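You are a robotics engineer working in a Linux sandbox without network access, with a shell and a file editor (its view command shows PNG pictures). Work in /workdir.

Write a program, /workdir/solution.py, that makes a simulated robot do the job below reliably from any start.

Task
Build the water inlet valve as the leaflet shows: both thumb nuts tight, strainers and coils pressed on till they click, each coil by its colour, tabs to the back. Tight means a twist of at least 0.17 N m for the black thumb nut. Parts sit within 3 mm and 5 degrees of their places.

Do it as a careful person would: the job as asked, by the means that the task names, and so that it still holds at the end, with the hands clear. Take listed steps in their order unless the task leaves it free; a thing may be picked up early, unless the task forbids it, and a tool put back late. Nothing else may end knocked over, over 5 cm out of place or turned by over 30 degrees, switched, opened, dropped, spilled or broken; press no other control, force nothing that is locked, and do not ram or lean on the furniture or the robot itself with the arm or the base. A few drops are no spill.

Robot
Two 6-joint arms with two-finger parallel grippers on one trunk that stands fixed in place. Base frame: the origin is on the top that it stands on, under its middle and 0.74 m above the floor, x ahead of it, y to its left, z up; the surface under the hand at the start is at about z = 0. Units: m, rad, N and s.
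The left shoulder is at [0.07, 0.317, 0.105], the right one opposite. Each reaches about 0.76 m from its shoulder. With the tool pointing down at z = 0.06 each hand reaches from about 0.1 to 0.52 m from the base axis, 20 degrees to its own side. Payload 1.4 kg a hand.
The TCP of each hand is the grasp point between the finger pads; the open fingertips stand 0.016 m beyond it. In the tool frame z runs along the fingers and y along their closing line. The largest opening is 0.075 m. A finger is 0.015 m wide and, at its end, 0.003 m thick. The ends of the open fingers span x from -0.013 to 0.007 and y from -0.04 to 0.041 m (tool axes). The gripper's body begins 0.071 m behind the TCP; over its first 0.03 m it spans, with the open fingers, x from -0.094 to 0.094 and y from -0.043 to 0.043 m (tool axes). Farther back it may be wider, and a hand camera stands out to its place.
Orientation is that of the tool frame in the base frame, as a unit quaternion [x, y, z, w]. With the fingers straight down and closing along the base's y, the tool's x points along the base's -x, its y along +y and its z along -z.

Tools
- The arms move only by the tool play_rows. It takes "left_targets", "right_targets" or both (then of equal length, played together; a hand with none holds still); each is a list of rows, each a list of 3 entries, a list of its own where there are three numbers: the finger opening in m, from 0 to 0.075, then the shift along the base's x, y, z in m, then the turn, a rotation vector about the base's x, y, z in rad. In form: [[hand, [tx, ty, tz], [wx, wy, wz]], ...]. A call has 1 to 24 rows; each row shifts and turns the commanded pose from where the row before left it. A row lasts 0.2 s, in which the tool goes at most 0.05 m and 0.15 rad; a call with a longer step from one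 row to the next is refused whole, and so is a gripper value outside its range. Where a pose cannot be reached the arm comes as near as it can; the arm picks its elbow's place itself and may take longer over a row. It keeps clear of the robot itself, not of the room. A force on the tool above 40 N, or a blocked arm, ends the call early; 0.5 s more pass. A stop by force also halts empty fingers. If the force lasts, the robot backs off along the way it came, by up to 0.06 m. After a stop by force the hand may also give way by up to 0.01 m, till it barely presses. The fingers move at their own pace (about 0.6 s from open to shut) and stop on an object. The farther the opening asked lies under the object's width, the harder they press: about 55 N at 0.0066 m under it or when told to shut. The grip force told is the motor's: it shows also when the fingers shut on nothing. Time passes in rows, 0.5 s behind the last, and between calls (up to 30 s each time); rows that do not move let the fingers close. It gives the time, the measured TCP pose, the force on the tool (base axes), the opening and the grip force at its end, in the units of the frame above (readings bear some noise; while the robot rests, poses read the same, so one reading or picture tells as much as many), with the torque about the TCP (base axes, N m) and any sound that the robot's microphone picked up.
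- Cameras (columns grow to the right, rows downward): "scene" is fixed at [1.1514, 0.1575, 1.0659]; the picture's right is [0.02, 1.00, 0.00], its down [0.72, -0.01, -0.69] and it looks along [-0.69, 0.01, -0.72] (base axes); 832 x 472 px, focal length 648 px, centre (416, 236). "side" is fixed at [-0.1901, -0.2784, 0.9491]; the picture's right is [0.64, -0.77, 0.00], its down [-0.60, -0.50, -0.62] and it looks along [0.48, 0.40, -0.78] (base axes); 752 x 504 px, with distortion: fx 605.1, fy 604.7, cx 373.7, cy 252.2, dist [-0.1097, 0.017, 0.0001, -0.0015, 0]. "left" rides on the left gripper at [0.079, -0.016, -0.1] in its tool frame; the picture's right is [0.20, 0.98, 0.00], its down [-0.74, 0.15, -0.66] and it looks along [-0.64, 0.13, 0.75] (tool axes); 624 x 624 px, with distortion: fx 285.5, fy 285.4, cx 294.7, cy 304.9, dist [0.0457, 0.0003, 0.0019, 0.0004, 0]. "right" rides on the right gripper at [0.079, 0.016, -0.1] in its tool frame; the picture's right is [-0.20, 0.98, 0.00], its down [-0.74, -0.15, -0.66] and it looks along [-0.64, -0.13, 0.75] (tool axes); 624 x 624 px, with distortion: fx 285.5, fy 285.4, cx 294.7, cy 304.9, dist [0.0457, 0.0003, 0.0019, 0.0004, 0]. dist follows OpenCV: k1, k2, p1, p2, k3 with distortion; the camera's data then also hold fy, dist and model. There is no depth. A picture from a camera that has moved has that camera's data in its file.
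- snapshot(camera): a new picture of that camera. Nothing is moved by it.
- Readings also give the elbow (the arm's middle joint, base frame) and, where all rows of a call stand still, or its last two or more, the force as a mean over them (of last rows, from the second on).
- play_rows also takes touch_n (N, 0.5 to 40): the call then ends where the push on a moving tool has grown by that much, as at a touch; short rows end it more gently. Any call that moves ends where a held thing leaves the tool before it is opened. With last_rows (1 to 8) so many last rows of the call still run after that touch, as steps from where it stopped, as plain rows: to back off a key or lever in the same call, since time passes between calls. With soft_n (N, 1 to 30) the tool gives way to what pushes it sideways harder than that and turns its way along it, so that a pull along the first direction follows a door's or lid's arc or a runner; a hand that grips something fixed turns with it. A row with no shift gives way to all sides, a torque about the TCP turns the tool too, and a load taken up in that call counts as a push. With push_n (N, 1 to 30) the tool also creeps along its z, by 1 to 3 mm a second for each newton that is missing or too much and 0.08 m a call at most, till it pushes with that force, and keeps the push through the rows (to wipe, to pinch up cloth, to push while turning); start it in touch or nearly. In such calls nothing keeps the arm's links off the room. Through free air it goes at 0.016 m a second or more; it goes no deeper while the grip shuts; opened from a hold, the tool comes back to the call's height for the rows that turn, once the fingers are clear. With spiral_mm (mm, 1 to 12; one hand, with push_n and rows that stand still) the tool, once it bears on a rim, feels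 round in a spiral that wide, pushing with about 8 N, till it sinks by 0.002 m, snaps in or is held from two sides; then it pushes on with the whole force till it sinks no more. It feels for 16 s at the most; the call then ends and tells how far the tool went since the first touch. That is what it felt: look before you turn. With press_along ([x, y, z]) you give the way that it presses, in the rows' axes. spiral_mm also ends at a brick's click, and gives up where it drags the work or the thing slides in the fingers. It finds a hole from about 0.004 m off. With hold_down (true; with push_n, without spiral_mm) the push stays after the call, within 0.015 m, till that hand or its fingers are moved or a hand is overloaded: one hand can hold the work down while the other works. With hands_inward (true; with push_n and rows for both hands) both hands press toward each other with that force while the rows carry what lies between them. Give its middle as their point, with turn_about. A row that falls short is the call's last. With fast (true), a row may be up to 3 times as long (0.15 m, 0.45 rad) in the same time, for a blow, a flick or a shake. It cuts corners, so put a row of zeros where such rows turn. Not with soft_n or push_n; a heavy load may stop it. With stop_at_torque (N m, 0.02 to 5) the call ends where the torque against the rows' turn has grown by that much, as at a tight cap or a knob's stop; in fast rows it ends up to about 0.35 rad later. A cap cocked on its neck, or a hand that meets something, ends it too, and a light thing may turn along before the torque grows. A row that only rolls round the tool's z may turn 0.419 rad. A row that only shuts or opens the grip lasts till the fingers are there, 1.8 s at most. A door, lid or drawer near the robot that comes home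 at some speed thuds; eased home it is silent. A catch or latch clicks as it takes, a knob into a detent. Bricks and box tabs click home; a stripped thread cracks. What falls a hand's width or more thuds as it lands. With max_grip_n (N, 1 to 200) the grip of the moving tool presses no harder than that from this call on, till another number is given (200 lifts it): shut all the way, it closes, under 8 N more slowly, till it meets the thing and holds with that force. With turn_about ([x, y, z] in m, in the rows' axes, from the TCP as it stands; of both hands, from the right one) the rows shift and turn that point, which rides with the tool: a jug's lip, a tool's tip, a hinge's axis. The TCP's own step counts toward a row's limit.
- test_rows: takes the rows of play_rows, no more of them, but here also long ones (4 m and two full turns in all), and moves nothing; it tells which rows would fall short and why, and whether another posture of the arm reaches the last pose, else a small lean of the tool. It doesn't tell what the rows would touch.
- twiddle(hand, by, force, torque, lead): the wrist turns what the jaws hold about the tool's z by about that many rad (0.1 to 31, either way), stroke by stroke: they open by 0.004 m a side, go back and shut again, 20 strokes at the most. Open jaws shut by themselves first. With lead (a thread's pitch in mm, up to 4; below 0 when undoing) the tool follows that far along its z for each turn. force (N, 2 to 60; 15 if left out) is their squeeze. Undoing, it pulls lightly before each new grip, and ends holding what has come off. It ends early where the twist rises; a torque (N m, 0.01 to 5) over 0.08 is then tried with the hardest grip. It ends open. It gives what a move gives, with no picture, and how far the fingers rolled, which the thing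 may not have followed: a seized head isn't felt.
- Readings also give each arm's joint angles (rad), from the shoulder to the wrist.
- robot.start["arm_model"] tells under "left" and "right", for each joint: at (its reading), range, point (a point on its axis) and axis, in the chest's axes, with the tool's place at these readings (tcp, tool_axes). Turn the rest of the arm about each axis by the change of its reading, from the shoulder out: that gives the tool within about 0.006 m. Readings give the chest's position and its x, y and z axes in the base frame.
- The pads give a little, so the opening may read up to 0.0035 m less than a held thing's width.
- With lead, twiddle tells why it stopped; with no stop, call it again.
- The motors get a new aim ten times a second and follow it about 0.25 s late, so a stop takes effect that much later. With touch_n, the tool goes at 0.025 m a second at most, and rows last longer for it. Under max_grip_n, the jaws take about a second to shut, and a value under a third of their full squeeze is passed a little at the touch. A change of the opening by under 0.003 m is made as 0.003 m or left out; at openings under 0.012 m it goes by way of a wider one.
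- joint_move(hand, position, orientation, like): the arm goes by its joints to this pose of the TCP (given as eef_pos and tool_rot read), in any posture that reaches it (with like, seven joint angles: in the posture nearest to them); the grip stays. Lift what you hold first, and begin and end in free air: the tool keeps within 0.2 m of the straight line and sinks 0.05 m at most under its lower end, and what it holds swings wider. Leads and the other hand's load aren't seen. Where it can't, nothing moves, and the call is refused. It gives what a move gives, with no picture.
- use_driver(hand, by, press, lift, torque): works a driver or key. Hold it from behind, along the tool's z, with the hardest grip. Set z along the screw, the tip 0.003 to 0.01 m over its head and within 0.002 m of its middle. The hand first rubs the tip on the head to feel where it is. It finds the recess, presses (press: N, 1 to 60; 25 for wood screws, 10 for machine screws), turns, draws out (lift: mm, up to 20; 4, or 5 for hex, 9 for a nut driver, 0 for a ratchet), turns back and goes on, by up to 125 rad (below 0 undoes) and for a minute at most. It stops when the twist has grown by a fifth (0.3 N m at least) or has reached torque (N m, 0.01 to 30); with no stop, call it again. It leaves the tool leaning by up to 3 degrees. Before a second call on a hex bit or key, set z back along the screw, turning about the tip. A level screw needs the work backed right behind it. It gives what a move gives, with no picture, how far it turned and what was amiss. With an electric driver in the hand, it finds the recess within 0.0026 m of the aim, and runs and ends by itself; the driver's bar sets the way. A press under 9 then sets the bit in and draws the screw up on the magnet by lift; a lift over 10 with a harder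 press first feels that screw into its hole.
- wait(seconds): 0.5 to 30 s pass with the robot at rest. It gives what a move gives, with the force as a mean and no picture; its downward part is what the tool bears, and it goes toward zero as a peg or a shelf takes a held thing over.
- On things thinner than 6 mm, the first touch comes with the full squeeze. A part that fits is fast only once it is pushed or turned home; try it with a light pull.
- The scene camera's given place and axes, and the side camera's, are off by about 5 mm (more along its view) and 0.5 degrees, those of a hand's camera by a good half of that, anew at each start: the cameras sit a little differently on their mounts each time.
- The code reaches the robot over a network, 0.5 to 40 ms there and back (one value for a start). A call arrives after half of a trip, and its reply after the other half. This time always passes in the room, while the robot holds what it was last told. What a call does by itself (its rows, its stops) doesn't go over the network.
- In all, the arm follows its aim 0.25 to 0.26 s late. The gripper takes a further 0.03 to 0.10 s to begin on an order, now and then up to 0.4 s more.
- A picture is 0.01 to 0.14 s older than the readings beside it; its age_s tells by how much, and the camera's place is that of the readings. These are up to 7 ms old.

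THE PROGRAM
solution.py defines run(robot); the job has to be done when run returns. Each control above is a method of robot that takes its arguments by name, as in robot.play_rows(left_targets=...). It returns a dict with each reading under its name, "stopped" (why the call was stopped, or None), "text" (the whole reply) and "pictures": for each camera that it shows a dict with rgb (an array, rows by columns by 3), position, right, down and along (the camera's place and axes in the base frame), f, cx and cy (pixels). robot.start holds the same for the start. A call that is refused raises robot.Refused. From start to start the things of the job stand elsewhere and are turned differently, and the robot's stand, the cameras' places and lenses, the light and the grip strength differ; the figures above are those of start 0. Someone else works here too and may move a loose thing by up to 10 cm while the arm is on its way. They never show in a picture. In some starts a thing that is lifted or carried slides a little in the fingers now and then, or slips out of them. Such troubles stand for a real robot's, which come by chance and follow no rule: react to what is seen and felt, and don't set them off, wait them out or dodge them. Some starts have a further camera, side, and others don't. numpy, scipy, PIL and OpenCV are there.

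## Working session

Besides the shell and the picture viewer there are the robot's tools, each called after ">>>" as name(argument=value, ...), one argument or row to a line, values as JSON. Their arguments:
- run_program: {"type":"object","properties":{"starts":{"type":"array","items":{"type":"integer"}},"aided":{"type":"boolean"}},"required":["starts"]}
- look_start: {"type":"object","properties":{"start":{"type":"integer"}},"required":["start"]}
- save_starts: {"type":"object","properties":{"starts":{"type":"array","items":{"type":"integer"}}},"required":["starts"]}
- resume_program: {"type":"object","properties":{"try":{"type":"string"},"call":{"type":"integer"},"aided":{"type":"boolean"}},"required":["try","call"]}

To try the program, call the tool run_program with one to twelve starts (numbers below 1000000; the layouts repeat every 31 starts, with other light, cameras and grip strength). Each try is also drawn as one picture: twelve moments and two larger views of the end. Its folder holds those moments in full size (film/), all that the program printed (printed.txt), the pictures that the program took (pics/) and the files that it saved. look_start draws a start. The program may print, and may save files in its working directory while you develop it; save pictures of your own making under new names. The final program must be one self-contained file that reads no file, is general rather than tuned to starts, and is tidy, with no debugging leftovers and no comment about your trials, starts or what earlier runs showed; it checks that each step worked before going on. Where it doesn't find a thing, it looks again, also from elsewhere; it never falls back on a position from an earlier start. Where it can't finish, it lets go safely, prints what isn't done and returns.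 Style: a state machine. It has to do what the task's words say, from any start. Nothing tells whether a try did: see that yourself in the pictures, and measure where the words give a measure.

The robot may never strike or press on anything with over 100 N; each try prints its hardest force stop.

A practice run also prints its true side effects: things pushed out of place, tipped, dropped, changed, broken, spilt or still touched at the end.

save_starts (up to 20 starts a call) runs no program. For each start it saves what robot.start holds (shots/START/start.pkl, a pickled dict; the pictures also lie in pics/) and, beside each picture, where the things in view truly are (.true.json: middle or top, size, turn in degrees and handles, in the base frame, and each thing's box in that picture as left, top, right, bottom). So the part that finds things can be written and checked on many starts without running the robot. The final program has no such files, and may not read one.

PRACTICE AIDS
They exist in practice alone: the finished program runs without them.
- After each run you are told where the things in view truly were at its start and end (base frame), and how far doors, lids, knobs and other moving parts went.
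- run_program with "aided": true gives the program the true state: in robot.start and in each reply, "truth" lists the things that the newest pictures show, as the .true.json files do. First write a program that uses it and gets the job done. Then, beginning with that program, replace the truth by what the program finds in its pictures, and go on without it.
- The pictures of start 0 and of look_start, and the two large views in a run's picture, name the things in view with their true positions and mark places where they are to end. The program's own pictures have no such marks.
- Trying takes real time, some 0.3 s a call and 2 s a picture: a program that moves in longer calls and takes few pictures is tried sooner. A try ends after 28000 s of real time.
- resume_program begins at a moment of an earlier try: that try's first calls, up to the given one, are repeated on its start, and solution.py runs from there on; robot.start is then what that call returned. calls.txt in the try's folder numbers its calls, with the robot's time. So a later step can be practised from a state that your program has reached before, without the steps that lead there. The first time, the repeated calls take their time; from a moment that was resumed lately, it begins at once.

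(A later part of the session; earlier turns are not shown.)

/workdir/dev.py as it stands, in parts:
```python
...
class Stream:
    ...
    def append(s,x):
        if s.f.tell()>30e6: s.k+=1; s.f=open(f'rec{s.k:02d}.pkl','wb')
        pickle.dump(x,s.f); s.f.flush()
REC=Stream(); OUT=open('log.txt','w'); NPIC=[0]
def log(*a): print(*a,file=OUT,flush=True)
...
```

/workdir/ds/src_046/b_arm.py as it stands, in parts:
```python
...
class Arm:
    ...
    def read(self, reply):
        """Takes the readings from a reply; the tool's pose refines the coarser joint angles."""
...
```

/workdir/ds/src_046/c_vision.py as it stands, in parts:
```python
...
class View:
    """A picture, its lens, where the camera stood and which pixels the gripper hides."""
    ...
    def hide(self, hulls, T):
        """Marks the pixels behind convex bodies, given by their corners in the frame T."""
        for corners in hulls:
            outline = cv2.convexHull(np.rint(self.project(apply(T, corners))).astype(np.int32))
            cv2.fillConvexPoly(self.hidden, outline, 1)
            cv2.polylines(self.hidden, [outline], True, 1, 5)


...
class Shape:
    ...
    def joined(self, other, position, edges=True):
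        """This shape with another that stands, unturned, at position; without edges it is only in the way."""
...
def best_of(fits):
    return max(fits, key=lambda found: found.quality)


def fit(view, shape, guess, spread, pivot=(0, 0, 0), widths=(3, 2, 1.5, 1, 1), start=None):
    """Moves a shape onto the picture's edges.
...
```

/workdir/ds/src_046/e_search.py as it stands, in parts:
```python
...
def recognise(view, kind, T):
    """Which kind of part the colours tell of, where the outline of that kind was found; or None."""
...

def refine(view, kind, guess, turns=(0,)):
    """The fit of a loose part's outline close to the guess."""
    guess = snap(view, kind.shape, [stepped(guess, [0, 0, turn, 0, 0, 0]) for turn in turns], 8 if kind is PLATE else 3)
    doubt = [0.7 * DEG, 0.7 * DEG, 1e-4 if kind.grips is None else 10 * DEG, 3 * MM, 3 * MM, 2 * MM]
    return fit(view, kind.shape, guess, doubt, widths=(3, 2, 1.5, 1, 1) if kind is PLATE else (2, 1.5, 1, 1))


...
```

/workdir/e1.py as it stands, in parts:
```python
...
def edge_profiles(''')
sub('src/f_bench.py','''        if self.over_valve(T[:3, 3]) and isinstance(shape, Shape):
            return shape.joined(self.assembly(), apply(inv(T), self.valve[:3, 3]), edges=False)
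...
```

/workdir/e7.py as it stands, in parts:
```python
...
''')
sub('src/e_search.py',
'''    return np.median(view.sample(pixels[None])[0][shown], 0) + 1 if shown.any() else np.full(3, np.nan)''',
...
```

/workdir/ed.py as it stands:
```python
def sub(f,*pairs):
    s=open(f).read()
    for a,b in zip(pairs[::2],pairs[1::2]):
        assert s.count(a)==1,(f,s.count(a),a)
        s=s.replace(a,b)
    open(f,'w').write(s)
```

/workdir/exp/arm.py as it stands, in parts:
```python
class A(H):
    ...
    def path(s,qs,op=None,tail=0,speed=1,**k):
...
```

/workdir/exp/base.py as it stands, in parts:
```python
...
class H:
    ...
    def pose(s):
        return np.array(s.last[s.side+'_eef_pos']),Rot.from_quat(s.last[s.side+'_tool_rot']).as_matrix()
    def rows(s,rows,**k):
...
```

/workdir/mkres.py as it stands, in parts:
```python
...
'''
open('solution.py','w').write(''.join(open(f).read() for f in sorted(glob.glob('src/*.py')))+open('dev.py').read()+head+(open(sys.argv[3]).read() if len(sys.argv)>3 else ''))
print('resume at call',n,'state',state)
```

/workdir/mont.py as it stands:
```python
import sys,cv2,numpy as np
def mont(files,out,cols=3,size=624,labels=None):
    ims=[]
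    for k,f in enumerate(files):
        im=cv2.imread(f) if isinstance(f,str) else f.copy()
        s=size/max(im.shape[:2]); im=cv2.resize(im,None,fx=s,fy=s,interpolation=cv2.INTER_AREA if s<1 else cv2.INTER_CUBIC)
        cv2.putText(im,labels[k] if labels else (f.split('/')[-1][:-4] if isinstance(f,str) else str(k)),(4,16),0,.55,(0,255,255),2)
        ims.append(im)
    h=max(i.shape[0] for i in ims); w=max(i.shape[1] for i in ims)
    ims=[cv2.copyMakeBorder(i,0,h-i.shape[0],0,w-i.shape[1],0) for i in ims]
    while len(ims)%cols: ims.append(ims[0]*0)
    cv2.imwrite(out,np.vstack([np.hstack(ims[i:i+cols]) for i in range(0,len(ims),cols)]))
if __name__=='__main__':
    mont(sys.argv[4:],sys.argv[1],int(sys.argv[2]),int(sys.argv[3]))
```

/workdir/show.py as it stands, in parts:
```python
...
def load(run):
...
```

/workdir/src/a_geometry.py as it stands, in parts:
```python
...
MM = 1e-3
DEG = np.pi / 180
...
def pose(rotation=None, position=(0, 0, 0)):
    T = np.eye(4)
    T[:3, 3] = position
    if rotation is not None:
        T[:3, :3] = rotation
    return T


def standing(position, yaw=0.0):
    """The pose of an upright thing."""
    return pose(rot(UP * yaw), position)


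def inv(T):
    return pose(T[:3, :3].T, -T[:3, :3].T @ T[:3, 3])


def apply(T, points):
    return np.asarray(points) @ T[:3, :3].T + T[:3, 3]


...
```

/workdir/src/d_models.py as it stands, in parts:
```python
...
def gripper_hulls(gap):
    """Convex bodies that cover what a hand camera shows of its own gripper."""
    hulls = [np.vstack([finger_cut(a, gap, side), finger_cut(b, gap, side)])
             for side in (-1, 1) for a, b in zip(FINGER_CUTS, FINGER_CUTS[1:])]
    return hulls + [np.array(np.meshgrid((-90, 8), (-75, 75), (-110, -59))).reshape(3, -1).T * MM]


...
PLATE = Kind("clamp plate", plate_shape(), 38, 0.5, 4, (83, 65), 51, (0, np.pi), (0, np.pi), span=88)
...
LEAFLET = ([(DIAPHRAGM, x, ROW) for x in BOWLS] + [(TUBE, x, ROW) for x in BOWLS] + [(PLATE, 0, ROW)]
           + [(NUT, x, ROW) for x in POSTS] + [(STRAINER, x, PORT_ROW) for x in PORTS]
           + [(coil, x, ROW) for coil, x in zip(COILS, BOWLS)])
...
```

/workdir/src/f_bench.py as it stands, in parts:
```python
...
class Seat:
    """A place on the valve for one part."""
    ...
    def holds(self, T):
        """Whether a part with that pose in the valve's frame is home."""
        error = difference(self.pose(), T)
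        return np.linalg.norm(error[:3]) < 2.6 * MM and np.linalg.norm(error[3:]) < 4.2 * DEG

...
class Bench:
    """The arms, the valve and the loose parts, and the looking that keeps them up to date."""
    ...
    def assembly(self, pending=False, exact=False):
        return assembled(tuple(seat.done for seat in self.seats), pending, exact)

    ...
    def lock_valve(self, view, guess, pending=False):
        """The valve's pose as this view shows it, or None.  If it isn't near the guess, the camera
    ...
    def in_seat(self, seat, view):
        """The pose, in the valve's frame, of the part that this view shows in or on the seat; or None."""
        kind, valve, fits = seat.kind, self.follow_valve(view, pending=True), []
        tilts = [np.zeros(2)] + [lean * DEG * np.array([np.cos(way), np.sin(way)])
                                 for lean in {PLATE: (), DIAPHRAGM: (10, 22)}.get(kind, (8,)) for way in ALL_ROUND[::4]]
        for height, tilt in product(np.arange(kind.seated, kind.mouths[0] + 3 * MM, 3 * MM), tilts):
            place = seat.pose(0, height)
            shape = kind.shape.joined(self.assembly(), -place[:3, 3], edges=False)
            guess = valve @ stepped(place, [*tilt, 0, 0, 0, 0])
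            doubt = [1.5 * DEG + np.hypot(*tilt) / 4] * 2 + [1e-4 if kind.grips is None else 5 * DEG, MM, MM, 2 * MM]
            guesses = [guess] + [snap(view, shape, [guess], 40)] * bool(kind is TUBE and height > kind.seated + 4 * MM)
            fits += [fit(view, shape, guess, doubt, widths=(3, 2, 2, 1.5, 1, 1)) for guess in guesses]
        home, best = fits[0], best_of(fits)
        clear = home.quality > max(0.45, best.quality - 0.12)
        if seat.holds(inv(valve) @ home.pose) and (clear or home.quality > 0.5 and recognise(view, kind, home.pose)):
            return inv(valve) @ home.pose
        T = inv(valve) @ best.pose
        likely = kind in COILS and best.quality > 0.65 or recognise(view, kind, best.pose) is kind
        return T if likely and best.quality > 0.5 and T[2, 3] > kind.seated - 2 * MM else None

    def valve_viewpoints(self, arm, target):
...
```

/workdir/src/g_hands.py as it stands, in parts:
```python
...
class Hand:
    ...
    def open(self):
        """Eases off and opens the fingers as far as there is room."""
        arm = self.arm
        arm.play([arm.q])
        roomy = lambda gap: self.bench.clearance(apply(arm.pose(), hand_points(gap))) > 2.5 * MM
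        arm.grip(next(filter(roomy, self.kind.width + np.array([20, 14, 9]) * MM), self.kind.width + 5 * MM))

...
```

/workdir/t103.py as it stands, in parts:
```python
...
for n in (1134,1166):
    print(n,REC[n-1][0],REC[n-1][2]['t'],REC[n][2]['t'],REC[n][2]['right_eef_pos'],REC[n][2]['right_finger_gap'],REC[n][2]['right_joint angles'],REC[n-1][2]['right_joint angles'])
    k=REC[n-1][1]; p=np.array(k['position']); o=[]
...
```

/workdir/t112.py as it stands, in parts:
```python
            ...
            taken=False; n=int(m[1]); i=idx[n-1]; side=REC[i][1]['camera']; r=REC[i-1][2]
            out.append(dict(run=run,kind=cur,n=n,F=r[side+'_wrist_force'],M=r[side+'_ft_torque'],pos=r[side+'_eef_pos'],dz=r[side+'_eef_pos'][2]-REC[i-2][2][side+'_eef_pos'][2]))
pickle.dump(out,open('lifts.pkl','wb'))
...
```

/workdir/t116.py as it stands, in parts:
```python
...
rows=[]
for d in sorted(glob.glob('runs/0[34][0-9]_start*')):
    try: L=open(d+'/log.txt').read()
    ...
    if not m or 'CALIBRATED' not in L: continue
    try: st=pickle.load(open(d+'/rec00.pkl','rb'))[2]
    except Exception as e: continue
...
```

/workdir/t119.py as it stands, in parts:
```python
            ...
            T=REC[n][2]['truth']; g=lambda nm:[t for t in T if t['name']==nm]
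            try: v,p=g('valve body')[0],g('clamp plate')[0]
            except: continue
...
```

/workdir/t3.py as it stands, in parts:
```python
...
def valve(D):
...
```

```bash
cd /workdir; tail -8 runs/047_start424/log.txt | cut -c1-200; python show.py 047_start424 5,6 1.2 - x || python show.py 047_start424 5 1.2 - x
```

```text
   fit#3 clamp plate q=0.93 n=180 at [158.23  67.06   0.57] tilt 1.0 moved [-0.25 -0.35 -0.05] [-0.01  0.42 -0.03]
   settle False calls=10 from [ 1.35  0.06 -3.53] [-0.34 -0.11  0.  ] to [ 0.6  -0.48 -1.14] [-0.29  0.23  0.  ]
 TAKEN gap 0.0374 held [-0.6  -0.04 17.24] tilt 0.3
 HELD 4 [-0.51  0.16 17.29] by [0.09 0.2  0.05] [ 0.85 -0.68  0.22]
   [410 t=560.9] play_rows {} stopped in row 21 (left hand): the held thing left the tool; the commanded pose is now the measured one ['stopped in row 21 (left hand): the held thing left the tool; the
SETBACK in insert: the clamp plate slipped out of the fingers [call 410 pic 4] 
 INSEAT 5 [-0.06 -1.14 -1.5 ] [-1.13 -0.47 -0.59]
calls 421 pictures 5 t 574.4 cpu 2.283621755 wall 468.4750783443451 MB 175Traceback (most recent call last):
  File "/workdir/show.py", line 19, in <module>
    p=list(snaps[n-1][2]['pictures'].values())[0]; im=cv2.imdecode(p['rgb'],1)[:,:,::-1]
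           ~~~~~^^^^^
IndexError: list index out of range
```

View /workdir/v/s.png

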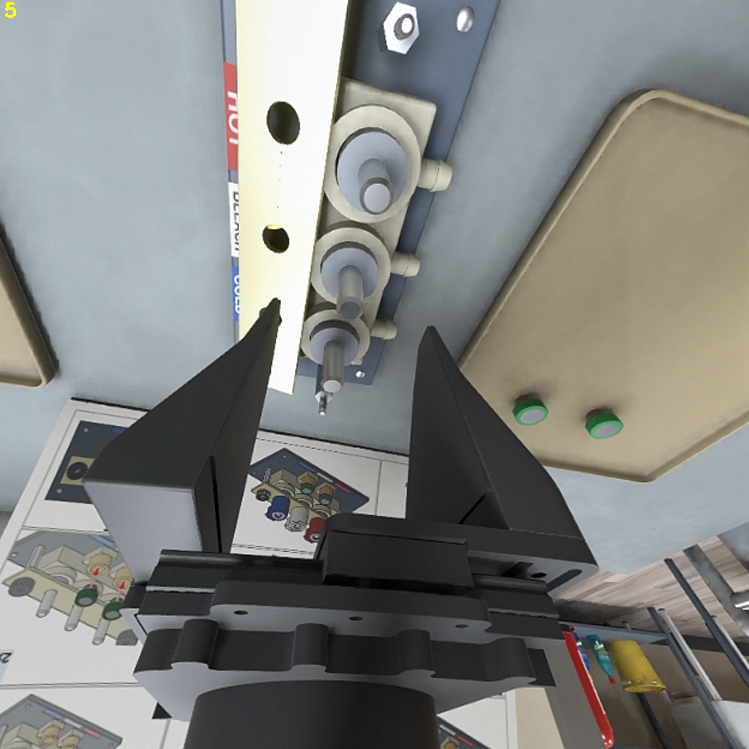

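```bash
cd /workdir; cat > t120.py <<'E'
"""collect the check pictures: ds/seat/RUN.pkl = [(step,pic,gap,toolpose,valve truth,home truth)]"""
import sys,glob,re,pickle,os
from show import load
exec(''.join(open(f).read() for f in sorted(glob.glob('src/*.py'))))
os.makedirs('ds/seat',exist_ok=True)
names=[f"{k.name} at {x:+.0f} mm" for k,x,y in LEAFLET]
for d in sorted(glob.glob('runs/0[34][0-9]_start*')):
    run=d[5:]
    if os.path.exists(f'ds/seat/{run}.pkl') or not os.path.exists(d+'/rec00.pkl'): continue
    want=[];cur=None
    for l in open(d+'/log.txt',errors='ignore'):
        if l.startswith('====='): cur=names.index(l[6:l.index(' call')])
        m=re.match(r' INSEAT (\d+) (.*)',l)
        if m and cur is not None: want.append((cur,int(m[1]),m[2]))
    if not want: continue
    try: REC,_,S=load(run)
    except Exception as e: print(run,e); continue
    out=[];V=None;last={}
    idx={id(r):i for i,r in enumerate(REC)}
    for step,n,res in want:
        if n>len(S): continue
        r=S[n-1]; side=r[1]['camera']; i=idx[id(r)]
        for s in S[:n]:
            v=[t for t in s[2].get('truth',[]) if t['name']=='valve body']
            if v: V=standing(v[0]['centre'][:2]+[0],v[0]['yaw']*DEG)
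        if V is None: continue
        while side+'_eef_pos' not in REC[i][2]: i-=1
        rd=REC[i][2]; tool=pose(Rotation.from_quat(rd[side+'_tool_rot']).as_matrix(),rd[side+'_eef_pos'])
        k,x,y=LEAFLET[step]; c=np.array([x*MM-.0008,y*MM-.001,k.seated+k.top/2])
        home=any(t['name'].endswith(k.name) and np.linalg.norm((apply(inv(V),t['centre'])-c)*[.5,.5,1])<.0028 and t['tilt']<5 for t in r[2]['truth'])
        out.append((step,n,r[2]['pictures'][side],rd[side+'_finger_gap'],tool,V,home))
    pickle.dump(out,open(f'ds/seat/{run}.pkl','wb'))
E
time python t120.py; ls ds/seat | wc -l; du -sh ds/seat; df -h . | tail -1
```

```text
97
642M	ds/seat
/dev/vda        252G   20G   62G  24% /
real	0m33.715s
user	0m19.259s
sys	0m3.132s
```

```bash
cd /workdir; cat > t121.py <<'E'
import sys,glob,re,pickle,os
exec(''.join(open(f).read() for f in sorted(glob.glob('src/*.py'))))
cv2.setNumThreads(1)
def mk(step,V):
    b=Bench.__new__(Bench); b.seats=[Seat(k,np.array([x*MM,y*MM,k.seated]),i<step) for i,(k,x,y) in enumerate(LEAFLET)]; b.valve=V; return b
def view_of(p,gap,tool):
    v=View({**p,'rgb':cv2.imdecode(p['rgb'],1)}); v.hide(gripper_hulls(gap),tool); return v
if __name__=='__main__':
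  res=[]
  for f in sorted(glob.glob('ds/seat/*.pkl'))[int(sys.argv[1])::2]:
    for step,n,p,gap,tool,V,home in pickle.load(open(f,'rb')):
        v=view_of(p,gap,tool); b=mk(step,V); valve=b.lock_valve(v,V,True)
        if valve is None: continue
        for st,pos in [(step,home)]+([(step+1,False)] if home and step<13 else []):
            b=mk(st,V); seat=b.seats[st]; kind=seat.kind; place=seat.pose()
            shape=kind.shape.joined(b.assembly(),-place[:3,3],edges=False)
            h=fit(v,shape,valve@place,[1.5*DEG]*2+[1e-4 if kind.grips is None else 5*DEG,MM,MM,2*MM],widths=(3,2,2,1.5,1,1))
            res.append((f[8:-4],n,st,pos,st==step,h.quality,h.count,seat.holds(inv(valve)@h.pose),recognise(v,kind,h.pose) is kind,valve,h.pose))
  pickle.dump(res,open(f'ds/seatres{sys.argv[1]}.pkl','wb'))
E
export OMP_NUM_THREADS=1; (timeout 560 python t121.py 0 2>&1 | tail -3 & timeout 560 python t121.py 1 2>&1 | tail -3; wait)
cat > t122.py <<'E'
import pickle,numpy as np
np.set_printoptions(precision=2,suppress=True,linewidth=200)
R=sum((pickle.load(open(f'ds/seatres{i}.pkl','rb')) for i in(0,1)),[])
G={'dia':(0,1,2),'tube':(3,4,5),'plate':(6,),'nut':(7,8),'str':(9,10),'coil':(11,12,13)}
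for g,st in G.items():
    P=[r for r in R if r[2] in st and r[3]]; N=[r for r in R if r[2] in st and not r[3]]
    print(g,'pos',len(P),np.percentile([r[5] for r in P],[0,1,3,10,50]),'holds',np.mean([r[7] for r in P]).round(2),'recog',np.mean([r[8] for r in P]).round(2))
    H=sorted([r for r in N if r[7]],key=lambda r:-r[5])
    print('   neg',len(N),[(r[0][:3]+r[0][9:],r[1],'same'*r[4],round(r[5],2),r[6],int(r[8])) for r in H[:7]])
E
python t122.py
```

```text
dia pos 276 [0.49 0.49 0.53 0.59 0.68] holds 1.0 recog 1.0
   neg 193 [('03130', 42, '', 0.5, 57, 0), ('041374', 36, '', 0.5, 56, 0), ('0313', 44, '', 0.48, 56, 0), ('041374', 46, '', 0.48, 56, 0), ('0312', 48, '', 0.48, 54, 0), ('041393', 39, '', 0.48, 55, 0), ('03130', 35, '', 0.48, 56, 0)]
tube pos 261 [0.51 0.53 0.55 0.6  0.71] holds 1.0 recog 1.0
   neg 265 [('041393', 57, '', 0.4, 105, 0), ('03425', 62, '', 0.38, 105, 0), ('03125', 61, '', 0.37, 105, 0), ('036332', 57, '', 0.37, 105, 0), ('036335', 88, '', 0.36, 103, 0), ('046416', 59, '', 0.34, 105, 0), ('046419', 56, '', 0.34, 104, 0)]
plate pos 72 [0.75 0.76 0.78 0.83 0.9 ] holds 1.0 recog 0.96
   neg 187 [('046419', 73, '', 0.35, 161, 1), ('03415', 90, 'same', 0.34, 158, 1), ('0312', 96, '', 0.34, 161, 0), ('042415', 105, 'same', 0.33, 165, 0), ('0313', 75, '', 0.33, 163, 1), ('03115', 87, 'same', 0.33, 160, 1), ('03415', 89, 'same', 0.32, 161, 0)]
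nut pos 124 [0.67 0.73 0.76 0.79 0.85] holds 1.0 recog 1.0
   neg 135 [('046417', 95, '', 0.31, 47, 1), ('041395', 117, '', 0.29, 63, 1), ('046416', 120, '', 0.26, 60, 0), ('03540', 141, '', 0.26, 65, 1), ('046423', 94, '', 0.26, 49, 0), ('038355', 118, '', 0.26, 61, 1), ('046426', 113, '', 0.25, 63, 1)]
str pos 99 [0.61 0.63 0.64 0.68 0.8 ] holds 1.0 recog 1.0
   neg 109 [('038357', 103, '', 0.67, 23, 0), ('041387', 109, '', 0.49, 21, 0), ('038355', 130, '', 0.47, 50, 0), ('036325', 119, '', 0.45, 25, 0), ('038349', 129, '', 0.42, 81, 0), ('036332', 115, '', 0.41, 40, 0), ('046419', 109, '', 0.41, 72, 0)]
coil pos 176 [0.67 0.69 0.73 0.76 0.84] holds 0.99 recog 0.85
   neg 238 [('03129', 222, 'same', 0.3, 159, 0), ('038353', 173, '', 0.29, 115, 0), ('03121', 91, 'same', 0.28, 158, 0), ('03121', 167, 'same', 0.27, 158, 0), ('03121', 159, 'same', 0.26, 158, 0), ('03021', 145, '', 0.26, 147, 0), ('03121', 135, 'same', 0.26, 158, 0)]
```

```bash
cd /workdir; python - <<'E'
from ed import sub
sub('src/f_bench.py','''        home, best = fits[0], best_of(fits)
        clear = home.quality > max(0.45, best.quality - 0.12)
        if seat.holds(inv(valve) @ home.pose) and (clear or home.quality > 0.5 and recognise(view, kind, home.pose)):
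            return inv(valve) @ home.pose
        T = inv(valve) @ best.pose
        likely = kind in COILS and best.quality > 0.65 or recognise(view, kind, best.pose) is kind
        return T if likely and best.quality > 0.5 and T[2, 3] > kind.seated - 2 * MM else None
''','''        home, best = fits[0], best_of(fits)
        T = inv(valve) @ home.pose
        if seat.holds(T) and home.quality > min(0.5, best.quality - 0.12) and credible(view, kind, home):
            return T
        T = inv(valve) @ best.pose
        return T if T[2, 3] > kind.seated - 2 * MM and best.quality > 0.5 and credible(view, kind, best) else None
''')
sub('src/e_search.py','''def refine(view''','''def credible(view, kind, found):
    """Whether a fit among the valve's many edges shows a part; a small one needs its colours too."""
    if kind.grips is not None and found.quality > 0.62:
        return True
    return kind is not PLATE and found.quality > 0.45 and recognise(view, kind, found.pose) is kind


def refine(view''')
E
cat > t123.py <<'E'
import glob,re,os,numpy as np
from show import load
np.set_printoptions(precision=0,suppress=True)
for d in sorted(glob.glob('runs/0[234][0-9]_start*')):
    if not os.path.exists(d+'/log.txt') or not glob.glob(d+'/rec*.pkl'): continue
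    L=open(d+'/log.txt',errors='ignore').read()
    M=list(re.finditer(r'SETBACK in \w+: the clamp plate slipped.*pic (\d+)',L))
    if not M: continue
    REC,_,S=load(d[5:]); V=None
    for s in [REC[0]]+S:
        v=[t for t in s[2].get('truth',[]) if t['name']=='valve body']
        if v: V=v[0]
    a=np.radians(V['yaw']); R=np.array([[np.cos(a),np.sin(a),0],[-np.sin(a),np.cos(a),0],[0,0,1]])
    for m in M:
        n=int(m[1]); p=next((t for s in S[n:] for t in s[2]['truth'] if t['name']=='clamp plate'),None)
        nxt=re.findall(r'^(SETBACK in \w+: .{0,34}| TAKEN| DRAGGED|===== thumb)',L[m.end():],re.M)[:3]
        if p: print(d[5:],n,R@(np.array(p['centre'])-[*V['centre'][:2],0])*1e3,'tilt',p['tilt'],'yaw',(p['yaw']-V['yaw']+90)%180-90,'z',p['foot_top_z'],[x[-22:] for x in nxt[:2]])
E
python t123.py | cut -c1-170
```

```text
028_start12 91 [ -36. -272.   18.] tilt 0 yaw 74.0 z [0.016, 0.02] [' TAKEN', 'ate slipped out of the']
028_start12 97 [ -37. -271.   18.] tilt 0 yaw 73.0 z [0.016, 0.02] [' TAKEN', ' TAKEN']
028_start12 107 [ -2. -76.   2.] tilt 180 yaw 2.0 z [0.0, 0.004] ['te can be brought to i', 'te can be brought to i']
028_start49 83 [ 26. -90.   2.] tilt 0 yaw 3.0 z [0.0, 0.004] [' TAKEN', '===== thumb']
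028_start55 78 [173. 183.   2.] tilt 0 yaw 82.0 z [0.0, 0.004] [' TAKEN', '===== thumb']
030_start1 84 [81. 87. 15.] tilt 1 yaw -60.0 z [0.011, 0.019] [' TAKEN', 'ate slipped out of the']
030_start1 92 [74. 85. 15.] tilt 1 yaw -57.0 z [0.011, 0.019] [' TAKEN', 'ate slipped out of the']
030_start1 98 [26. 80.  2.] tilt 0 yaw 1.0 z [0.0, 0.004] ['te can be brought to i']
030_start25 90 [ -23. -104.    9.] tilt 5 yaw -41.0 z [0.0, 0.018] [' TAKEN', 'ate slipped out of the']
030_start25 97 [ -15. -108.    9.] tilt 5 yaw -40.0 z [0.0, 0.017] [' TAKEN', 'ate slipped out of the']
030_start25 104 [ -13. -111.    8.] tilt 5 yaw -40.0 z [0.0, 0.017] [' TAKEN', 'ate slipped out of the']
030_start25 111 [  -6. -115.    8.] tilt 4 yaw -40.0 z [0.0, 0.016] [' TAKEN', 'ate slipped out of the']
030_start25 118 [ 20. -68.  10.] tilt 12 yaw 12.0 z [0.0, 0.02] ['te can be brought to i']
030_start3 76 [248.  55.   2.] tilt 0 yaw 64.0 z [0.0, 0.004] [' TAKEN', ' TAKEN']
030_start30 85 [ 65. 114.  15.] tilt 1 yaw -57.0 z [0.011, 0.019] [' TAKEN', 'ate slipped out of the']
030_start30 93 [ 47. 104.  15.] tilt 1 yaw -49.0 z [0.011, 0.018] [' TAKEN', 'ate slipped out of the']
030_start30 100 [ 47. 111.  15.] tilt 1 yaw -46.0 z [0.011, 0.018] [' TAKEN', 'ate slipped out of the']
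030_start30 106 [23. 78.  2.] tilt 0 yaw -1.0 z [0.0, 0.004] ['te can be brought to i']
030_start6 84 [ -24. -101.   15.] tilt 1 yaw -40.0 z [0.011, 0.018] [' TAKEN', 'ate slipped out of the']
030_start6 91 [ -19. -104.   15.] tilt 1 yaw -40.0 z [0.011, 0.018] [' TAKEN', 'ate slipped out of the']
030_start6 98 [ -12. -109.   15.] tilt 1 yaw -40.0 z [0.011, 0.019] [' TAKEN', 'ate slipped out of the']
030_start6 105 [  9. -37.  37.] tilt 0 yaw -10.0 z [0.035, 0.039] ['te is to be seen [call']
031_start1 79 [66. 76. 10.] tilt 8 yaw -23.0 z [0.0, 0.02] ['t operand 1 does not h']
031_start12 98 [-12.  -4.  50.] tilt 50 yaw 0.0 z [0.034, 0.066] ['te is to be seen [call']
031_start15 85 [ 148. -155.   18.] tilt 2 yaw -50.0 z [0.012, 0.024] ['did not get round the ', 'did not get round the ']
031_start2 99 [ -23. -127.   15.] tilt 2 yaw -60.0 z [0.011, 0.019] ['t operand 1 does not h']
031_start25 92 [ -26. -116.    8.] tilt 4 yaw -39.0 z [0.0, 0.016] [' TAKEN', 'ate slipped out of the']
031_start25 102 [ -22. -117.    8.] tilt 4 yaw -38.0 z [0.0, 0.016] [' TAKEN', 'ate slipped out of the']
031_start25 112 [ -5. -79.   2.] tilt 0 yaw -1.0 z [0.0, 0.004] ['t operand 1 does not h']
031_start30 81 [77. 69. 11.] tilt 9 yaw -19.0 z [0.0, 0.021] ['t operand 1 does not h']
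031_start6 89 [ -35. -118.   15.] tilt 1 yaw -46.0 z [0.011, 0.019] [' TAKEN', 'ate slipped out of the']
031_start6 99 [ -28. -125.   15.] tilt 1 yaw -46.0 z [0.011, 0.019] [' TAKEN', 'ate slipped out of the']
031_start6 108 [ -6. -79.  10.] tilt 7 yaw -29.0 z [0.0, 0.02] ['t operand 1 does not h']
034_start1 88 [78. 88. 15.] tilt 1 yaw -62.0 z [0.011, 0.019] [' TAKEN', 'ate slipped out of the']
034_start1 99 [75. 95. 15.] tilt 1 yaw -62.0 z [0.011, 0.019] [' TAKEN', 'ate slipped out of the']
034_start1 110 [32. 79.  2.] tilt 0 yaw 0.0 z [0.0, 0.004] [' DRAGGED', ' TAKEN']
034_start1 128 [34. 92.  2.] tilt 0 yaw 1.0 z [0.0, 0.004] [' TAKEN', 'ate slipped out of the']
034_start1 139 [37. 94.  2.] tilt 0 yaw 0.0 z [0.0, 0.004] [' TAKEN', 'ate slipped out of the']
034_start1 148 [ 36. 101.   2.] tilt 0 yaw -4.0 z [0.0, 0.004] [' TAKEN', 'ate slipped out of the']
034_start1 157 [ 34. 104.   2.] tilt 0 yaw -4.0 z [0.0, 0.004] [' TAKEN', 'ate slipped out of the']
034_start1 163 [ 37. 104.   2.] tilt 0 yaw -3.0 z [0.0, 0.004] [' TAKEN', 'ate slipped out of the']
034_start1 173 [38. 99.  2.] tilt 0 yaw -3.0 z [0.0, 0.004] [' TAKEN', '===== thumb']
034_start15 88 [ 133. -162.   18.] tilt 1 yaw -59.0 z [0.013, 0.023] [' TAKEN', 'ate slipped out of the']
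034_start15 98 [ 102. -121.   16.] tilt 2 yaw -90.0 z [0.011, 0.022] ['te can be brought to i']
034_start2 100 [-13. -75.  10.] tilt 7 yaw -28.0 z [0.0, 0.021] [' DRAGGED', ' TAKEN']
034_start2 118 [ -13. -101.    8.] tilt 6 yaw -24.0 z [0.0, 0.016] [' TAKEN', 'ate slipped out of the']
034_start2 128 [  -3. -101.    8.] tilt 6 yaw -24.0 z [0.0, 0.016] [' TAKEN', 'ate slipped out of the']
034_start2 139 [  -1. -104.    8.] tilt 6 yaw -22.0 z [0.0, 0.016] [' TAKEN', 'ate slipped out of the']
034_start2 147 [  -2. -111.    2.] tilt 0 yaw -22.0 z [0.0, 0.004] [' TAKEN', 'ate slipped out of the']
034_start2 152 [  3. -74.   9.] tilt 11 yaw -11.0 z [0.0, 0.018] [' DRAGGED', ' TAKEN']
034_start2 170 [  1. -84.   2.] tilt 0 yaw -6.0 z [0.0, 0.004] [' TAKEN', 'ate slipped out of the']
034_start2 178 [  0. -83.   2.] tilt 0 yaw -6.0 z [0.0, 0.004] [' TAKEN', ' TAKEN']
034_start2 190 [-37. 130.   2.] tilt 0 yaw -17.0 z [0.0, 0.004] [' TAKEN', '===== thumb']
034_start25 84 [ -37. -134.   15.] tilt 1 yaw -45.0 z [0.011, 0.018] [' TAKEN', 'ate slipped out of the']
034_start25 94 [ -38. -142.   10.] tilt 5 yaw -46.0 z [0.0, 0.021] [' TAKEN', 'ate slipped out of the']
034_start25 104 [ -4. -93.   9.] tilt 6 yaw -31.0 z [0.0, 0.018] [' TAKEN', 'ate slipped out of the']
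034_start25 114 [  4. -34.  39.] tilt 13 yaw -14.0 z [0.027, 0.05] ['bject has no attribute']
034_start6 93 [ -34. -134.   15.] tilt 1 yaw -45.0 z [0.011, 0.019] [' TAKEN', 'ate slipped out of the']
034_start6 103 [ -7. -85.  10.] tilt 6 yaw -29.0 z [0.0, 0.019] [' TAKEN', 'ate slipped out of the']
034_start6 113 [-10. -90.   9.] tilt 6 yaw -29.0 z [0.0, 0.018] [' TAKEN', 'ate slipped out of the']
034_start6 122 [ -5. -94.   9.] tilt 6 yaw -29.0 z [0.0, 0.018] [' TAKEN', 'ate slipped out of the']
034_start6 132 [ -5. -94.   9.] tilt 6 yaw -29.0 z [0.0, 0.018] [' TAKEN', 'ate slipped out of the']
034_start6 141 [ -6. -81.  10.] tilt 7 yaw -26.0 z [0.0, 0.019] [' DRAGGED', ' TAKEN']
034_start6 159 [  5. -28.  40.] tilt 6 yaw -1.0 z [0.029, 0.051] ['bject has no attribute']
035_start102 104 [-82. 292.  18.] tilt 0 yaw -89.0 z [0.016, 0.02] [' TAKEN', '===== thumb']
036_start311 79 [ 11. 307.  18.] tilt 0 yaw 68.0 z [0.016, 0.02] [' TAKEN', ' TAKEN']
036_start311 89 [150. 120.   2.] tilt 0 yaw 82.0 z [0.0, 0.004] [' TAKEN', '===== thumb']
042_start403 75 [ 74. 274.  18.] tilt 0 yaw 73.0 z [0.016, 0.02] [' TAKEN', ' TAKEN']
042_start406 74 [154. 264.  18.] tilt 0 yaw 54.0 z [0.016, 0.02] [' TAKEN', ' TAKEN']
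042_start415 90 [-104. -105.   14.] tilt 8 yaw -61.0 z [0.0, 0.028] [' DRAGGED', 'did not get round the ']
043_start415 20 [ 1. 16. 60.] tilt 6 yaw 2.0 z [0.049, 0.071] [' TAKEN']
046_start426 93 [ 183. -220.   18.] tilt 0 yaw -65.0 z [0.016, 0.02] [' TAKEN', '===== thumb']
047_start424 4 [ -9. -24.  41.] tilt 13 yaw -1.0 z [0.035, 0.048] []
```

```bash
cd /workdir && ls && wc -l src/*.py && cat mk.sh mkres.py rp.py smoke.py
```

```text
a.txt
b.txt
body.pkl
cal.pkl
cal6.pkl
calls.py
cheat.py
crop.py
det.pkl
dev.py
ds
dsl.py
dump.py
e1.py
e2.py
e3.py
e4.py
e5.py
e6.py
e7.py
ed.py
exp
hy.pkl
lg.sh
lib.py
lifts.pkl
mk.sh
mkres.py
mkresume.py
mont.py
o0.txt
o1.txt
pics
plot.py
poses.pkl
rp.py
runs
shots
show.py
smoke.py
solution.py
src
start0
sv.py
t1.py
t10.py
t100.py
t101.py
t102.py
t103.py
t104.py
t105.py
t106.py
t107.log
t107.py
t108.py
t109.py
t11.py
t110.py
t111.py
t112.py
t113.py
t114.py
t115.py
t116.py
t117.py
t118.py
t119.py
t12.py
t120.py
t121.py
t122.py
t123.py
t13.py
t14.py
t15.py
t16.py
t17.py
t18.py
t19.py
t2.py
t20.py
t21.py
t22.py
t23.py
t24.py
t25.py
t26.py
t27.py
t28.py
t29.py
t3.py
t30.py
t31.py
t32.py
t33.py
t34.py
t35.py
t36.py
t37.py
t38.py
t39.py
t4.py
t40.py
t41.py
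t42.py
t43.py
t44.py
t45.py
t46.py
t47.py
t48.py
t49.py
t5.py
t50.py
t51.py
t52.py
t53.py
t54.py
t55.py
t56.py
t57.py
t58.py
t59.py
t6.py
t60.py
t61.py
t62.py
t63.py
t64.py
t65.py
t66.py
t67.py
t68.py
t69.py
t7.py
t70.py
t71.py
t72.py
t73.py
t74.py
t75.py
t76.py
t77.py
t78.py
t79.py
t8.py
t80.py
t81.py
t82.py
t83.out
t83.py
t9.py
t90.py
t91.py
t92.py
t93.out
t93.py
t94.py
t95.py
t96.py
t97.py
t98.py
t99.py
truth.py
v
x1.py
x10.py
x11.py
x12.py
x2.py
x3.py
x4.py
x5.py
x6.py
x7.py
x8.py
x9.py
    97 src/a_geometry.py
   276 src/b_arm.py
   318 src/c_vision.py
   240 src/d_models.py
   221 src/e_search.py
   365 src/f_bench.py
   622 src/g_hands.py
   281 src/h_job.py
  2420 total
#!/bin/bash
cd /workdir; cat src/*.py dev.py $1 > solution.py; python -m pyflakes solution.py 2>/dev/null | head; python -c "compile(open('solution.py').read(),'s','exec')"
"""mkres.py RUN CALL [script]: solution.py goes on from the first state that began at or after CALL"""
import sys,io,os,pickle,base64,zlib,glob
from rp import replay
RUN,CALL=sys.argv[1],int(sys.argv[2]); cache=f'runs/{RUN}/job_{CALL}.pkl'
if not os.path.exists(cache):
    J,s,R,REC=replay(RUN,'ds/src_'+RUN[:3],CALL)
    J.views=[]
    class P(pickle.Pickler):
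        def persistent_id(self,o):
            if o is R: return -1
            if isinstance(o,Kind): return next(i for i,k in enumerate(KINDS+FALLEN) if k is o)
    f=io.BytesIO(); P(f).dump(J)
    start={k:v for k,v in REC[0][2].items() if k!='pictures'}
    start['pictures']={k:{**v,'rgb':np.full_like(v['rgb'],60)} for k,v in REC[0][2]['pictures'].items()}
    pickle.dump((f.getvalue(),s.__name__,R.n,start),open(cache,'wb'))
job,state,n,start=pickle.load(open(cache,'rb'))
blob=base64.b64encode(zlib.compress(open(cache,'rb').read())).decode()
head=f'''
import base64,zlib,io
def restore(R):
    job,state,R.n,R.start=pickle.loads(zlib.decompress(base64.b64decode({blob!r})))
    class U(pickle.Unpickler):
        def find_class(s,m,n): return globals()[n] if m=='__main__' else super().find_class(m,n)
        def persistent_load(s,i): return R if i<0 else (KINDS+FALLEN)[i]
    J=U(io.BytesIO(job)).load(); F=Job(R)
    for a,b in((J,F),(J.bench,F.bench)):
        for k,v in b.__dict__.items(): a.__dict__.setdefault(k,v)
    if isinstance(J.setbacks,int): J.setbacks,J.rounds=Counter(),Counter()
    return J,getattr(J,state)
STEPS={os.environ.get("STEPS",99)}
def experiment(R):
    J,s=restore(R); J.wake=s; t=J.tick_off; left=[STEPS]
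    def tick():
        r=t(); left[0]-=1; return r if left[0] else J.withdraw
    J.tick_off=tick; J.run()
'''
open('solution.py','w').write(''.join(open(f).read() for f in sorted(glob.glob('src/*.py')))+open('dev.py').read()+head+(open(sys.argv[3]).read() if len(sys.argv)>3 else ''))
print('resume at call',n,'state',state)
"""replay(RUN, SRC, call): the Job as it stood just before that call's state began"""
import sys,glob,pickle,cv2
from show import load
def replay(RUN,src,upto):
    G={}
    exec(''.join(open(f).read() for f in sorted(glob.glob(src+'/*.py'))),sys.modules['__main__'].__dict__); G=sys.modules['__main__'].__dict__
    REC,FITS,S=load(RUN)
    class Play:
        class Refused(Exception): pass
        def __init__(s): s.start=REC[0][2]; s.n=0
        def __getattr__(s,name):
            def call(**k):
                s.n+=1; n,kk,r=REC[s.n]
                if n!=name:
                    if name=='joint_move': s.n-=1; raise s.Refused()
                    raise SystemExit(f'DIVERGED {s.n} {n} {name}')
                if n=='snapshot': r={**r,'pictures':{a:{**b,'rgb':cv2.imdecode(b['rgb'],1)} for a,b in r['pictures'].items()}}
                return r
            return call
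    R=Play(); J=G['Job'](R); s=J.wake
    while R.n<upto:
        try: s=s()
        except G['Setback']: J.setbacks+=1; s=J.recover
    return J,s,R,REC
"""smoke.py RUN N : runs solution.py against the first N recorded calls"""
import sys,os,runpy,cv2,tempfile
sys.path.insert(0,'/workdir')
from show import load
REC,_,_=load(sys.argv[1]); N=int(sys.argv[2])
class Play:
    class Refused(Exception): pass
    def __init__(s): s.start=REC[0][2]; s.n=0
    def __getattr__(s,name):
        def call(**k):
            s.n+=1
            if s.n>N or s.n>=len(REC): raise SystemExit('smoke ok')
            n,kk,r=REC[s.n]
            if n!=name:
                if name=='joint_move': s.n-=1; raise s.Refused()
                raise SystemExit(f'diverged at {s.n} {n} {name}')
            if n=='snapshot': r={**r,'pictures':{a:{**b,'rgb':cv2.imdecode(b['rgb'],1)} for a,b in r['pictures'].items()}}
            return r
        return call
os.makedirs('/tmp/smoke',exist_ok=True); os.chdir('/tmp/smoke'); runpy.run_path('/workdir/solution.py')['run'](Play())
```

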